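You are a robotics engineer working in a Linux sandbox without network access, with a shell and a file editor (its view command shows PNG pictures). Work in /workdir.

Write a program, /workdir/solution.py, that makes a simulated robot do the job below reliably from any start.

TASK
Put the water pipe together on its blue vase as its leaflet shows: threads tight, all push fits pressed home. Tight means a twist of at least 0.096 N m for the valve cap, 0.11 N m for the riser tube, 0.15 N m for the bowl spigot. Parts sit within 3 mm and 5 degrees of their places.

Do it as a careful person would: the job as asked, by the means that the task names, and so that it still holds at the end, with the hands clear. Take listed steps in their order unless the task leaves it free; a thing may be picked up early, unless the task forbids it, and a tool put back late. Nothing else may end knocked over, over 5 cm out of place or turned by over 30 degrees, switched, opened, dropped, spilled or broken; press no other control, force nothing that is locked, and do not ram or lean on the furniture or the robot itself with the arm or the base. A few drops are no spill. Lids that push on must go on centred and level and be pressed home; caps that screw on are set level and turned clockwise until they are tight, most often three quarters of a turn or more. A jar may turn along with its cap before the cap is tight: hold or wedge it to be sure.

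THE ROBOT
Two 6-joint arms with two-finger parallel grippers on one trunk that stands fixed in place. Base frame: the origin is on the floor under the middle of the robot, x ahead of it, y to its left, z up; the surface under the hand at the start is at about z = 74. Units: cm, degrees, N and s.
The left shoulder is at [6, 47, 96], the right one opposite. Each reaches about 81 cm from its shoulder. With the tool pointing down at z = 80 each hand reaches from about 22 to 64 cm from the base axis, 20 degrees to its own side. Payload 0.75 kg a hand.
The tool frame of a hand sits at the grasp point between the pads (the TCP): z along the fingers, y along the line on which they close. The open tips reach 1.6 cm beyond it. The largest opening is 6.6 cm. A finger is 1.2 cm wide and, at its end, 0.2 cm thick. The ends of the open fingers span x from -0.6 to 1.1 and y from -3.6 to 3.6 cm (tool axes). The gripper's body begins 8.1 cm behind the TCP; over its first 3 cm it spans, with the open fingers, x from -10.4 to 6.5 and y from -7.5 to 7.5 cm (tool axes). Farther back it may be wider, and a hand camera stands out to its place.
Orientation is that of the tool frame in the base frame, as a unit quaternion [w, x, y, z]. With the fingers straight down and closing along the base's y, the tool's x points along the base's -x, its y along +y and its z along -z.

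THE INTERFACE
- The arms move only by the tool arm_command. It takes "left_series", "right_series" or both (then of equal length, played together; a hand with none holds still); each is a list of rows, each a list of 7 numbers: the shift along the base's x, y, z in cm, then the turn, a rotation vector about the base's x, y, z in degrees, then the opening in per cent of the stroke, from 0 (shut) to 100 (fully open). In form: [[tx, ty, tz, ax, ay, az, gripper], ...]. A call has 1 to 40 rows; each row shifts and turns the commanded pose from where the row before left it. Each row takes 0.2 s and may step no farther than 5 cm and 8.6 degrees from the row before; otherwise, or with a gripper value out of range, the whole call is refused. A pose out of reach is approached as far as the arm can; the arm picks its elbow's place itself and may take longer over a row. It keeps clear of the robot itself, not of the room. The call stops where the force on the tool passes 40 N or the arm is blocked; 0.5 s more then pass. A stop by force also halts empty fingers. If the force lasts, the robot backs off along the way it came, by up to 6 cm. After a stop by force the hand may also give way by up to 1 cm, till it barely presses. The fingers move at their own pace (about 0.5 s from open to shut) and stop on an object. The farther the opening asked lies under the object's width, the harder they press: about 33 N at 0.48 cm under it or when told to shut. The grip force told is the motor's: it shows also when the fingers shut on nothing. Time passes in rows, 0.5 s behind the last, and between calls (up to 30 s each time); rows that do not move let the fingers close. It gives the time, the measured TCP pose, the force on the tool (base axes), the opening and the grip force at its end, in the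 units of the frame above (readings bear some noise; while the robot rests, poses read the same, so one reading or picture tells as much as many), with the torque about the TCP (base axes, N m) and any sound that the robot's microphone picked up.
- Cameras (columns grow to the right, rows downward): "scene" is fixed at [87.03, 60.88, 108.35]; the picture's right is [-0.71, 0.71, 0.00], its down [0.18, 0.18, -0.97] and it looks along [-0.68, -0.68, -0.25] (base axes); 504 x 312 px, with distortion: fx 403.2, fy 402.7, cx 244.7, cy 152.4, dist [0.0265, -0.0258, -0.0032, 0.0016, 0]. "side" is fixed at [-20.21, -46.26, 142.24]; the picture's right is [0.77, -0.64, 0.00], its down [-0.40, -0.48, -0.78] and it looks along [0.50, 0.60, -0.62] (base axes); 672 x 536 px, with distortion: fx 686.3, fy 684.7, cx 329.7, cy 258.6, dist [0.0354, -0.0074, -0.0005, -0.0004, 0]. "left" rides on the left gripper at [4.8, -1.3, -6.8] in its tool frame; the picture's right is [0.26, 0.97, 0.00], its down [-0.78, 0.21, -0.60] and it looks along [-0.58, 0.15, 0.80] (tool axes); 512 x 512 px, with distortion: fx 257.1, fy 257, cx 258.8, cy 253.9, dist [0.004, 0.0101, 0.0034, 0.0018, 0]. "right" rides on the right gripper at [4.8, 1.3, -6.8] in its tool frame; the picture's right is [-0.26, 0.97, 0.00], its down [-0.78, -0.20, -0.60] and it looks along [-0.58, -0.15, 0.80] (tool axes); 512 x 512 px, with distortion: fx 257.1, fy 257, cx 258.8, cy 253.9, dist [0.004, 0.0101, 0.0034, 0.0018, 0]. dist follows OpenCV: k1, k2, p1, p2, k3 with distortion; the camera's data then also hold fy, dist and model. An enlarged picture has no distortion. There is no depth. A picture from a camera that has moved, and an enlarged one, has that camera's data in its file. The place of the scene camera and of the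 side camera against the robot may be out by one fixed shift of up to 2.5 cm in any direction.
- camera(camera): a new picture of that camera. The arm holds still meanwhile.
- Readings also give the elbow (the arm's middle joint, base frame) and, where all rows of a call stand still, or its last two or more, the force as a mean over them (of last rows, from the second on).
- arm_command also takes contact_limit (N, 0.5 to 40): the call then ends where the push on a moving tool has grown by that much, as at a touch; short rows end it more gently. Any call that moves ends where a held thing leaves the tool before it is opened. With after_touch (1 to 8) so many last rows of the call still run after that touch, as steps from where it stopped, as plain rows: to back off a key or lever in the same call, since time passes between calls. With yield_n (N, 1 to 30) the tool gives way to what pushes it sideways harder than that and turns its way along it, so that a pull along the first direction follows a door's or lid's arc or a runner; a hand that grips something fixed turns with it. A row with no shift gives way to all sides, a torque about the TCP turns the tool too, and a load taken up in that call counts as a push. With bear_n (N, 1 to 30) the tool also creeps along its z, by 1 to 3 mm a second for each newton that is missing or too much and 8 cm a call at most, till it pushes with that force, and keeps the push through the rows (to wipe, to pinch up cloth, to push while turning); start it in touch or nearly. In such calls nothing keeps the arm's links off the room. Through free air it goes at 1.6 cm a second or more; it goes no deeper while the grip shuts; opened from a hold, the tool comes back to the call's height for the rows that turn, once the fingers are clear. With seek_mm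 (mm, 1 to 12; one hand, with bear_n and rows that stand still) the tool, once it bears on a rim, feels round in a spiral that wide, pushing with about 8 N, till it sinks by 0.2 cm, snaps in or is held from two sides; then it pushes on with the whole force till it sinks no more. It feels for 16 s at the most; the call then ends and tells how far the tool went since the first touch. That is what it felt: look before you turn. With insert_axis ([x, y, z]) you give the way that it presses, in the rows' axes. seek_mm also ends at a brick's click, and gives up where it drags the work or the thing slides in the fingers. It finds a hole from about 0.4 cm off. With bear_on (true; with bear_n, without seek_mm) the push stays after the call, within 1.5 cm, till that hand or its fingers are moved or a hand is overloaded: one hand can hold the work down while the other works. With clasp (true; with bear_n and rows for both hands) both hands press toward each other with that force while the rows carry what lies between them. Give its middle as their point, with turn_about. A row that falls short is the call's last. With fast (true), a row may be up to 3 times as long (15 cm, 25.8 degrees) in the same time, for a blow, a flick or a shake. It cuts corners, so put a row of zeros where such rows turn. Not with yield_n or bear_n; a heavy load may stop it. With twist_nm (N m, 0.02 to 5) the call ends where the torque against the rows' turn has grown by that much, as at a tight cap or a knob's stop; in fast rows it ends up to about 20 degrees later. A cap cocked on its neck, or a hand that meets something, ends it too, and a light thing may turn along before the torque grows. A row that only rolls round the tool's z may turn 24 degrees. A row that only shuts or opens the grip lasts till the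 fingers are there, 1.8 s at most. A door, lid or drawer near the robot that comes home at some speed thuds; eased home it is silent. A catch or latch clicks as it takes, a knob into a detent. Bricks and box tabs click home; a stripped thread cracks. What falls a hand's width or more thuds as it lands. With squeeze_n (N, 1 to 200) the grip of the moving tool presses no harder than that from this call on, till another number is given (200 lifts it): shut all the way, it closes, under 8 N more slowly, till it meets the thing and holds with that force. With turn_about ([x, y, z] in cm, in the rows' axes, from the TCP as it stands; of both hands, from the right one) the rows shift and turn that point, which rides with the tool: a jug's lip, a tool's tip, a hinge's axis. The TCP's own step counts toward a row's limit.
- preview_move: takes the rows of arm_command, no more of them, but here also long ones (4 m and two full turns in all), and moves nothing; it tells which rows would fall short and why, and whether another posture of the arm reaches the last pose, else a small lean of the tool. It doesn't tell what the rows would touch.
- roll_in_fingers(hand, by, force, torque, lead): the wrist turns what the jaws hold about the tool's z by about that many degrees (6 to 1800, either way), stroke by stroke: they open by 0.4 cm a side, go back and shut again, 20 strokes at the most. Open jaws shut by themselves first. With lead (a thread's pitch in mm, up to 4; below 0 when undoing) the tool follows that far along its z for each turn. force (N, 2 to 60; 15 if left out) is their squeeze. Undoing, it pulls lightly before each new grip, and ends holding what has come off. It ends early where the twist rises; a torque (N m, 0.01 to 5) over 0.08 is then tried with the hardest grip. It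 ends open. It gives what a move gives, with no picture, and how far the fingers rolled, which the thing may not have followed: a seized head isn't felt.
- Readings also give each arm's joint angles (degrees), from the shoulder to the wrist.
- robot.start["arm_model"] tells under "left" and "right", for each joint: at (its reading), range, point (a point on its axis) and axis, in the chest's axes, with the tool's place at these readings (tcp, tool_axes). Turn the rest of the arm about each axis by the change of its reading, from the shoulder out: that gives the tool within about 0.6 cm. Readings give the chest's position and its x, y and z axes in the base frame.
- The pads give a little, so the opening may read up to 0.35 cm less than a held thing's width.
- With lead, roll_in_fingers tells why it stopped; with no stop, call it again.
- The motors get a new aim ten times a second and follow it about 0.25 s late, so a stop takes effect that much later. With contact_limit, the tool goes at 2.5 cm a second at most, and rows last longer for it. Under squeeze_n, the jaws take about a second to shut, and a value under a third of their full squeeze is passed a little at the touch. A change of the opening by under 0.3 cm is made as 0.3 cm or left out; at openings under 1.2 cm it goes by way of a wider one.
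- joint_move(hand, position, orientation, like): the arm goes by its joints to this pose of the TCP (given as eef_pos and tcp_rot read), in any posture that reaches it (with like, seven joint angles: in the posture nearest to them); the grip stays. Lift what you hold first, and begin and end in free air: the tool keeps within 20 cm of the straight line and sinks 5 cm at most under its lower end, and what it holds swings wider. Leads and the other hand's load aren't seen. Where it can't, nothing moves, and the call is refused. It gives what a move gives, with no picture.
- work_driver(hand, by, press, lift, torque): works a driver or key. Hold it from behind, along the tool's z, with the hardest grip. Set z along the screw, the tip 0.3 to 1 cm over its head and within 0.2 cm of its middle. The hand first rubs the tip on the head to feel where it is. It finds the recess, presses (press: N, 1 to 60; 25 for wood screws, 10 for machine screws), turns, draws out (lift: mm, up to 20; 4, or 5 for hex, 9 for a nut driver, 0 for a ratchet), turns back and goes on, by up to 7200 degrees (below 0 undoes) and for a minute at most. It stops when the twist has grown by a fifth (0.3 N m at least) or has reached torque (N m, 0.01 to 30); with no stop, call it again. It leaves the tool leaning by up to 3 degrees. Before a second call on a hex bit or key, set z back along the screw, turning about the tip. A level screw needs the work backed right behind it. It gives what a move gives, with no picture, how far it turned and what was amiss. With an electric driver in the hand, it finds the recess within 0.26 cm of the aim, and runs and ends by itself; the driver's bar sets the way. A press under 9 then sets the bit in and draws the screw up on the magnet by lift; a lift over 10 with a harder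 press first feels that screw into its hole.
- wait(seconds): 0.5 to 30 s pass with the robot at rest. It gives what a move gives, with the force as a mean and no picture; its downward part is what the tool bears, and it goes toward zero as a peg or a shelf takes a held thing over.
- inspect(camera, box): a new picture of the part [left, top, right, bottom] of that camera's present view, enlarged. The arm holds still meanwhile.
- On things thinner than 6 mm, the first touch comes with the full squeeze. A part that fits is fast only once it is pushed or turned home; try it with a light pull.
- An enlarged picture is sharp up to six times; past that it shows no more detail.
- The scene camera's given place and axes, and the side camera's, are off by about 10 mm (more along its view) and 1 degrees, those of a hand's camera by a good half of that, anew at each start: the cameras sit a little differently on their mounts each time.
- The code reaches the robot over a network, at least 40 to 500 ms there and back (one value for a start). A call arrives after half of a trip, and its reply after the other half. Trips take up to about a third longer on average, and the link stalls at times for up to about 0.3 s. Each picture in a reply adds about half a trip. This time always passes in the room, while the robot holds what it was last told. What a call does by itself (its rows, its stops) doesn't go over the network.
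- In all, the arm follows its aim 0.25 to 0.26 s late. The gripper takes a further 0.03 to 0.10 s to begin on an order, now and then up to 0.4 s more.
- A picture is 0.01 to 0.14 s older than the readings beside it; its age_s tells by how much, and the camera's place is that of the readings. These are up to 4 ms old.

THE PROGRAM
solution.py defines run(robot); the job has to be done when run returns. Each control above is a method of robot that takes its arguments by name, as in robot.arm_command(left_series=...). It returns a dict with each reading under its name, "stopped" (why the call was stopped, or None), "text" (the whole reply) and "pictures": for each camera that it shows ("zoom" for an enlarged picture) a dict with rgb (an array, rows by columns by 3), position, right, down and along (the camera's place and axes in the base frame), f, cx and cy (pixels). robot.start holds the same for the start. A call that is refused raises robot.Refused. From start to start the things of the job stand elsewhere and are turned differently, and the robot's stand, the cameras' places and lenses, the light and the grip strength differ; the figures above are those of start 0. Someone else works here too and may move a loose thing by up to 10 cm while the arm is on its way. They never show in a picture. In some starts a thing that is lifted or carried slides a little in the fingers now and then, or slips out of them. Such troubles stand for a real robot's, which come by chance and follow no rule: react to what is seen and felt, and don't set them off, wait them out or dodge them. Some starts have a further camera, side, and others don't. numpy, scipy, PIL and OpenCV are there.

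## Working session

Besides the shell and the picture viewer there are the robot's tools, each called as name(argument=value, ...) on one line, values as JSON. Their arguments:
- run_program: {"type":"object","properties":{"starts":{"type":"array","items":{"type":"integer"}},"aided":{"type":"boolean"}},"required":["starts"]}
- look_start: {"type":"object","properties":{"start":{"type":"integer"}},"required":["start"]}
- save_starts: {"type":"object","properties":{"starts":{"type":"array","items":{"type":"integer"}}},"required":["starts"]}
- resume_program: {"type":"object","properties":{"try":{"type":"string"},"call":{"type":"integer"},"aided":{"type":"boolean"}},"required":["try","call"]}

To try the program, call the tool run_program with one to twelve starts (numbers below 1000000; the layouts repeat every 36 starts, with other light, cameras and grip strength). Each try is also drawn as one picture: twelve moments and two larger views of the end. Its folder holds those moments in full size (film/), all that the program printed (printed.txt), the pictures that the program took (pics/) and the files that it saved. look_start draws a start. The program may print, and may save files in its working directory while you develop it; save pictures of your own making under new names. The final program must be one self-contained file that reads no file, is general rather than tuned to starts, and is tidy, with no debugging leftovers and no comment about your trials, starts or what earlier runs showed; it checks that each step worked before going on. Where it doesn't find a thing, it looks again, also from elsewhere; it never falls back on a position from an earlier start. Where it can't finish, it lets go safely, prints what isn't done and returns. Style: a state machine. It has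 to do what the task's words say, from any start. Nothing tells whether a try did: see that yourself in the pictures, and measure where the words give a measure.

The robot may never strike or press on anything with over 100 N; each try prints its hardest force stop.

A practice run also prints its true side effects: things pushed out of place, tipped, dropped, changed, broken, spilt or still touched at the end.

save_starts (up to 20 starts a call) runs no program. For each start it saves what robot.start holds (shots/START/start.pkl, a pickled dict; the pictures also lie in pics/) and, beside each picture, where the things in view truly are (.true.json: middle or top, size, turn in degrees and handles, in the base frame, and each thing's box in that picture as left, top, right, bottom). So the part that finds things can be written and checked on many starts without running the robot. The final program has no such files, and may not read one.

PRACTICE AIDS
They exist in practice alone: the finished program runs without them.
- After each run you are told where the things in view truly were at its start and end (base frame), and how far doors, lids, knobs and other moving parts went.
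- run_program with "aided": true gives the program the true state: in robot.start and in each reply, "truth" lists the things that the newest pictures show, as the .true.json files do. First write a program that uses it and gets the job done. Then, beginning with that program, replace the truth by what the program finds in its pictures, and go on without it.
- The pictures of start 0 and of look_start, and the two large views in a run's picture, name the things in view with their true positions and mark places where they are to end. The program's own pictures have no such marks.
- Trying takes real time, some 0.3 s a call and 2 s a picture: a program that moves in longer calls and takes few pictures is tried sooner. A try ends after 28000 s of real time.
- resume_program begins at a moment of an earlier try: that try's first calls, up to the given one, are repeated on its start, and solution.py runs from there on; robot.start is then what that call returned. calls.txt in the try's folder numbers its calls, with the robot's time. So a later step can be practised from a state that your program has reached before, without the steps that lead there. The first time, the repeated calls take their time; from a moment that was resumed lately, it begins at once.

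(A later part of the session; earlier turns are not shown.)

```bash
cd /workdir; ls; ls dev dev/src dev/exp; wc -l dev/src/*.py
```

```text
__pycache__
dev
pics
runs
shots
solution.py
start0
dev:
armerr.pkl
armerr.py
armfit.py
calfinger.py
calgen.py
calrack.py
calshape.py
ck.py
dry.py
ed.py
exp
fake.py
fingerposes.pkl
from.sh
lg
lib.py
mk.sh
mont.py
mv.py
rackviews.pkl
shapes.pkl
shots.py
src
t_ekf.py
t_plan.py
t_scan.py
why.py

dev/exp:
common.py
e1.py
e2.py
e3.py
e4.py
fine.py
go.py
photos.py
photos2.py
s1.py
survey.py
trace.py
vase.py

dev/src:
a_geom.py
b_shapes.py
c_parts.py
d_vision.py
e_belief.py
f_arm.py
g_sight.py
h_plan.py
i_look.py
j_errands.py
k_job.py
   200 dev/src/a_geom.py
   165 dev/src/b_shapes.py
   105 dev/src/c_parts.py
   261 dev/src/d_vision.py
   161 dev/src/e_belief.py
   149 dev/src/f_arm.py
   299 dev/src/g_sight.py
   323 dev/src/h_plan.py
   177 dev/src/i_look.py
   118 dev/src/j_errands.py
   371 dev/src/k_job.py
  2329 total
```

```bash
cd /workdir/dev; cat src/k_job.py
```

```text
# ---------------------------------------------------------------- the job, as a state machine

class Job(Planner):
    """Each state is a method that does one piece of work, checks it and returns the next state.

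    survey -> choose -> take -> carry -> (offer -> take -> carry) -> fit -> fasten -> press or screw -> confirm,
    and from there to choose again or to finish. A part that is in the way goes from carry to set_down.
    Any trouble leads to recover.
    """

    TRIES = 9

    def __init__(self, robot):
        super().__init__(robot)
        self.robot, self.tries, self.seated = robot, 0, 0
        self.site, self.errand, self.replan, self.arrive = None, None, None, None
        self.worker, self.arc = None, None

    def run(self):
        state = self.survey
        while state:
            state = self.attempt(state)

    def attempt(self, state):
        try:
            return state()
        except (Trouble, self.robot.Refused) as trouble:
            print(f"In '{state.__name__}': {trouble}.")
            self.tries += 1
            return self.recover if self.tries < self.TRIES else self.finish

    # ------------------------------------------------------------ finding and planning

    def survey(self):
        for arm in self.arms:
            self.calibrate(arm)
        self.search(list(SHAPES), 16)
        self.face_leaflet()
        self.world.relax()
        for thing in sorted(self.world.known(), key=lambda thing: -thing.trust):
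            self.world.settle(thing, 3.0)
        self.floor = TABLE
        self.fence()
        return self.choose

    def choose(self):
        if not self.todo:
            return self.finish
        step, vase = self.todo[0], self.things["vase"]
        thing = self.things[step.name]
        for needed in (vase, *(arm.held for arm in self.arms if arm.held), thing):
            if needed.trust <= SURE:
                self.find_again(needed)
        if any(arm.held for arm in self.arms):
            return self.carry
        if self.entered(step):
            return self.fasten
        if self.site is None and self.awkwardness(vase.pose.p) > 5 and not self.things["white seal"].parent:
            self.site = self.best_site()
        if self.site is not None:
            return self.make_site
        return self.begin(functools.partial(self.fitting, step), self.fit, thing)

    def make_site(self):
        """Clears the pipe's site, part by part, and then brings the vase there."""
        for thing in self.loose():
            if self.chart.read(self.distances([thing]), self.site[None])[0] < 6.9:
                return self.begin(functools.partial(self.clearing, thing, self.site), self.set_down, thing)
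        return self.begin(self.siting, self.set_down, self.things["vase"])

    def siting(self):
        vase = self.things["vase"]
        return self.errand_to(vase, self.picks(vase), [Pose(p=self.site) @ spin for spin in SPINS], 7.0)

    def begin(self, plan, arrive, thing):
        """Starts the planned errand or, if there is none, one that eases the way for it."""
        self.errand, self.replan, self.arrive = plan(), plan, arrive
        if not self.errand:
            self.errand, self.arrive, self.tries = self.easing(thing), self.set_down, self.tries + 1
            if not self.errand or self.tries >= self.TRIES:
                thing.trust = SURE
                raise Trouble(f"no way was found to bring the {thing.name} to its place")
            self.replan = functools.partial(self.clearing, self.errand.thing, thing.middle)
        return self.take

    # ------------------------------------------------------------ taking and carrying

    def grasp(self, arm, thing, grip, start):
        """Closes a hand on a thing, steering by its own camera; gives where the thing then lies in the fingers."""
        def tool():
            return (spun_like(thing.pose, start) if thing.shape.round else thing.pose) @ grip.pose

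        arm.opening, planned = grip.opening, tool()
        self.approach(arm, backed(planned, 5), planned.shifted(3 * EZ), planned)
        for back in (2.2, 0.6):
            thing.base.loosen(variances([0.1, 0.1, 0.03], 1.0 if thing.base is thing else 0.3))
            self.make_sure(arm, thing, insist=back > 1)
            if norm(tool().p - planned.p) > 1.2:
                raise Trouble(f"the {thing.name} is not where it was")
            arm.reach(backed(tool(), back), 0.2 + back / 10)
        arm.reach(tool(), 0.13)
        arm.set_fingers(grip.closing)
        if abs(arm.width - grip.width + 0.15) > 0.5:
            thing.base.jostle()
            raise Trouble(f"the fingers closed to {arm.width} cm at the {thing.name}")
        return grip.pose.inv.shifted((arm.tool.pose.inv @ (tool() @ PINCH) - PINCH) * [1, 0, 1])

    def take(self):
        arm, thing = self.errand.arm, self.errand.thing
        lie = self.grasp(arm, thing, self.errand.grip, self.errand.start)
        thing.put(arm.tool.pose @ lie, variances(0.05, 1.0), arm.tool)
        thing.jostle()
        arm.held = thing
        if arm.other.held:
            self.let_go(arm.other)
        else:
            arm.glide(arm.tool.pose.shifted(lift(thing) * EZ), 1.5)
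        arm.claims = arm.other.claims = []
        self.make_sure(arm, thing)
        return self.carry

    def carry(self):
        """Plans anew from the way in which the part truly lies in the fingers."""
        thing = self.errand.thing
        self.errand = self.replan()
        if not self.errand:
            self.replan, self.arrive = functools.partial(self.clearing, thing), self.set_down
            self.errand, self.tries = self.replan(), self.tries + 1
        if not self.errand:
            return self.finish
        return self.offer if self.errand.onward else self.arrive

    def offer(self):
        errand = self.errand
        self.tries += 0.5
        if self.tries >= self.TRIES:
            raise Trouble(f"the {errand.thing.name} went from hand to hand without a useful grip")
        self.approach(errand.arm, *[self.carrying(errand.goal)] * 2)
        errand.thing.jostle()
        self.make_sure(errand.arm, errand.thing, insist=False)
        self.errand = errand.onward
        return self.take

    def carrying(self, pose):
        """The tool's pose that gives the held thing this pose, turned about its axis as planned."""
        errand = self.errand
        return spun_like(pose, errand.goal @ errand.grip.pose @ errand.thing.local) @ errand.thing.local.inv

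    def let_go(self, arm):
        arm.held, arm.steadies = None, False
        arm.set_fingers(arm.width + 1.1)
        arm.glide(backed(arm.tool.pose, 4.0), 1.5)
        arm.claims = []

    def set_down(self):
        arm, thing, goal = self.errand.arm, self.errand.thing, self.errand.goal
        self.approach(arm, self.carrying(goal.shifted(5 * EZ)), self.carrying(goal))
        thing.jostle()
        self.make_sure(arm, thing, insist=False)
        arm.reach(self.carrying(goal.shifted(0.6 * EZ)), 0.2, pace=1.5)
        arm.glide(self.carrying(goal.shifted(-0.15 * EZ)), 0.3, free=False)
        thing.put(resting(thing.name, thing.pose), variances([0.3, 0.3, 0.1], 2.0))
        self.let_go(arm)
        self.make_sure(arm, thing)
        self.world.settle(thing)
        if thing.name == "vase":
            self.site = None
        return self.choose

    # ------------------------------------------------------------ fitting and fastening

    def height(self, step):
        """How far a part is above its seat."""
        return (self.seat(step).inv @ self.things[step.name].middle)[2] - SHAPES[step.name].middle[2]

    def entered(self, step):
        """Whether a part is in or on the mouth of its seat."""
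        local = self.seat(step).inv @ self.things[step.name].pose
        foot = local @ ((step.mouth - step.entry) * EZ)
        return norm(foot[:2]) < 0.55 and -0.6 < self.height(step) < step.entry - 0.05 and local.axis[2] > 0.9

    def fit(self):
        step, arm, thing = self.todo[0], self.errand.arm, self.errand.thing
        onto = self.things[step.onto]

        def tool(height):
            return self.carrying(self.seat(step) @ Pose(p=height * EZ))

        def inspect(camera):
            low, high = self.seat(step) @ (step.mouth * EZ), thing.pose @ (thing.shape.height * EZ)
            radius = max(norm(high - low) / 2, min(thing.shape.radius, 4)) + 1.5
            return self.look(camera, (low + high) / 2, radius, onto, thing)

        foot = (step.mouth - step.entry) * EZ
        self.approach(arm, tool(step.mouth + 2.5), tool(0))
        thing.jostle()
        seen = [inspect(arm)]
        for height in (step.mouth + 1.0, step.entry + 0.5):
            self.watch(arm.other, thing, onto, self.seat(step) @ ((step.mouth + 1) * EZ), min(thing.shape.radius, 2.0))
            seen.append(inspect(arm.other))
            for each, fits in zip((onto.base, thing), zip(*seen)):
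                if not any(fits) and (len(seen) > 2 or None not in fits):
                    each.trust = SURE
                    raise Trouble(f"the {each.name} was not seen where it should be")
            arm.reach(tool(height), 0.15, thing.local @ foot)
        thing.jostle(0.15)
        inspect(arm)
        inspect(arm.other)
        arm.reach(tool(step.entry + 0.3), 0.07, thing.local @ foot)
        for depth in (0.17,) if step.name == "ball" else (min(0.6, step.entry), step.entry - 0.15):
            arm.glide(tool(step.entry - depth), min(0.3 + depth / 4, 0.6), free=False)
            thing.jostle(0.3)
            inspect(arm.other)
            if step.name != "ball" and self.height(step) > step.entry - 0.1:
                raise Trouble(f"the {thing.name} did not go in")
        seat = self.seat(step) @ Pose(p=(self.height(step) if step.press or step.torque else 0) * EZ)
        thing.put(spun_like(seat, thing.pose), variances([0.06, 0.06, 0.2], 1.5), onto)
        self.let_go(arm)
        self.measure(arm.other, step)
        return self.choose

    def measure(self, arm, step):
        """Looks at how a part sits, against the part under it."""
        thing = self.things[step.name]
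        return self.look(arm, thing.middle, thing.shape.radius + 2.5, self.things[step.onto], thing)[1]

    def fasten(self):
        step = self.todo[0]
        return self.press if step.press else self.steady if step.torque else self.confirm

    def over(self, step, z, opening):
        """For each arm, the tool's poses straight over a seat, in clockwise order, and what each of them costs."""
        ways = [spin @ Pose(tool_axes(0), [PINCH[0], 0, z + TIP]) for spin in SPINS]
        for arm in self.arms:
            tools = [self.seat(step) @ way for way in ways]
            order = np.argsort([arm.model.side * arm.tool.solve(tool.R, tool.p)[0][5] for tool in tools])
            costs = self.space(arm, self.things[step.name]).rate([tools[i].shifted(0.3 * EZ) for i in order], opening, 4.0)
            yield arm, [ways[i] for i in order], costs

    def come_over(self, step, arm, ways, z):
        """Brings the open fingers over a seated part and looks at it; gives the height from which they can leave."""
        thing = self.things[step.name]
        clear = self.height(step) + thing.shape.height - z
        self.approach(arm, self.seat(step) @ ways[0].shifted((clear + 2.5) * EZ), *(self.seat(step) @ way for way in ways[::-1]))
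        self.make_sure(arm, thing, insist=False)
        return clear

    def press(self):
        step = self.todo[0]
        top, opening = step.press
        cost, arm, way = min(((costs.min(), arm, ways[costs.argmin()])
                              for arm, ways, costs in self.over(step, top, opening)), key=first)
        if cost == np.inf:
            raise Trouble(f"neither hand can get at the {step.name} from above")

        def tool(height):
            return self.seat(step) @ way.shifted(height * EZ)

        arm.opening = max(opening, 3.5)
        clear = self.come_over(step, arm, [way], top)
        arm.opening = opening
        arm.reach(tool(clear + 0.5), 0.1)
        arm.glide(tool(self.height(step)), 0.4, free=False)
        for force in (10, 18, 25, 31, 36):
            arm.lean(tool(arm.tool.pose.p[2] - tool(0).p[2]), force)
            if self.snaps() > self.seated:
                break
        arm.lean(arm.tool.pose, 0)
        arm.glide(tool(clear + 3))
        self.worker = arm
        return self.confirm

    def snaps(self):
        """How many push fits were heard to snap home and not to pop out again."""
        return sum(arm.snaps for arm in self.arms)

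    def steady(self):
        """Chooses the arc in which one hand turns a part, and has the other hand hold the hub against it."""
        step, hub = self.todo[0], self.things["hub"]
        z, width = step.pinch
        arcs = [(costs[run].mean() + 40 / len(costs[run]), arm, ways[run[0]]) for arm, ways, costs in self.over(step, z, width + SCANT)
                for run in ndimage.find_objects(ndimage.label(costs < costs.min() + 4)[0]) if len(costs[run]) > 3]
        if not arcs:
            raise Trouble(f"neither hand has room to turn the {step.name}")
        _, self.worker, self.arc = min(arcs, key=first)
        sweep = [Grip(self.seat(step) @ way, width, SCANT) for way in self.arc]
        for hold in self.space(self.worker.other, hub).ways(grips("hub", AMPLE), [hub.pose], 0.0):
            if self.tries < 5 and all(hands_gap(hold.grip.at(hub.pose), grip) > 0.4 for grip in sweep):
                log('HOLD',hold.cost,hold.grip.pose@PINCH,hold.grip.pose.axis)
                self.grasp(hold.arm, hub, hold.grip, hub.pose)
                hold.arm.steadies = True
                hub.base.jostle(0.4)
                break
        return self.screw

    def screw(self):
        """Turns a part stroke by stroke, until two strokes in a row have met more than its torque."""
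        step, arm, arc = self.todo[0], self.worker, self.arc
        thing, hub, (z, width), start = self.things[step.name], self.things["hub"], step.pinch, self.seat(step)

        def poses(height):
            return [spun_like(self.seat(step), start) @ way.shifted(height * EZ) for way in arc]

        def postures(height):
            return [arm.tool.solve(pose.R, pose.p, arm.tool.q)[0] for pose in poses(height)]

        arm.opening, push, snug = width + AMPLE, 4.0 if arm.other.steadies else 12.0, False
        clear = self.come_over(step, arm, arc, z)
        for _ in range(90 // (len(arc) - 1) + 3):
            height, arm.opening = self.height(step), width + SCANT
            arm.reach(poses(height)[0], 0.12)
            arm.set_fingers(0)
            stopped = arm.move(postures(height)[1:3 if snug else None], 0.25 if snug else 1.0, False, push, twist_nm=1.5 * step.torque)
            log('  twist',arm.torque,arm.tool.motors)
            arm.resync()
            arm.set_fingers(width + SCANT)
            thing.loosen(variances([0.03, 0.03, 0.1], 1.0 + angle(thing.local.axis, EZ)))
            hub.base.loosen_about(thing.middle, variances([0.15, 0.15, 0.01], [0.05, 0.05, 3.0 if arm.other.steadies else 15.0]))
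            self.look(arm, (hub.middle + 3 * thing.middle) / 4, 7.0, hub, thing)
            tight, snug = snug and "torque grew" in str(stopped), "torque grew" in str(stopped)
            if tight:
                arm.glide(arm.tool.pose.shifted((clear + 2) * EZ))
                if arm.other.steadies:
                    self.let_go(arm.other)
                return self.confirm
            if norm(rotvec(self.seat(step).R @ start.R.T)) > 8 + len(arc):
                raise Trouble(f"the pipe turned along with the {step.name}")
            arm.move(postures(self.height(step) + 0.15)[:1])
        raise Trouble(f"the {step.name} did not come tight")

    def confirm(self):
        step = self.todo[0]
        thing, onto = self.things[step.name], self.things[step.onto]
        arm = (self.worker if step.press or step.torque else self.errand.arm).other
        thing.loosen(variances([0.03, 0.03, 0.3], 1.0))
        if step.name != "ball":
            arm.other.claims = []
            if not self.measure(arm, step):
                self.watch(arm, thing, onto, thing.middle, min(thing.shape.radius, 2.0))
                self.measure(arm, step)
        log('CONFIRM',step.name,self.height(step),self.snaps()-self.seated)
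        self.todo.pop(0)
        self.tries, self.seated, arm.failures, arm.other.failures = 0, self.snaps(), [], []
        return self.choose

    # ------------------------------------------------------------ getting out of trouble, and ending

    def recover(self):
        """Frees empty fingers and backs each hand out to where it began its close work."""
        if self.floor > TABLE:
            return self.survey
        for arm in self.arms:
            arm.resync()
            claims, arm.claims, arm.steadies = arm.claims, [], False
            if claims:
                arm.failures.append(arm.tool.at(claims[-1]))
                if not arm.held:
                    arm.set_fingers(arm.width + 0.8)
                arm.glide(arm.tool.at(claims[0]), free=False)
        return self.choose

    def finish(self):
        for arm in self.arms:
            self.park(arm)
        print("Not done: " + ", ".join(step.name for step in self.todo) if self.todo else "The water pipe is put together.")


def run(robot):
    Job(robot).run()
```

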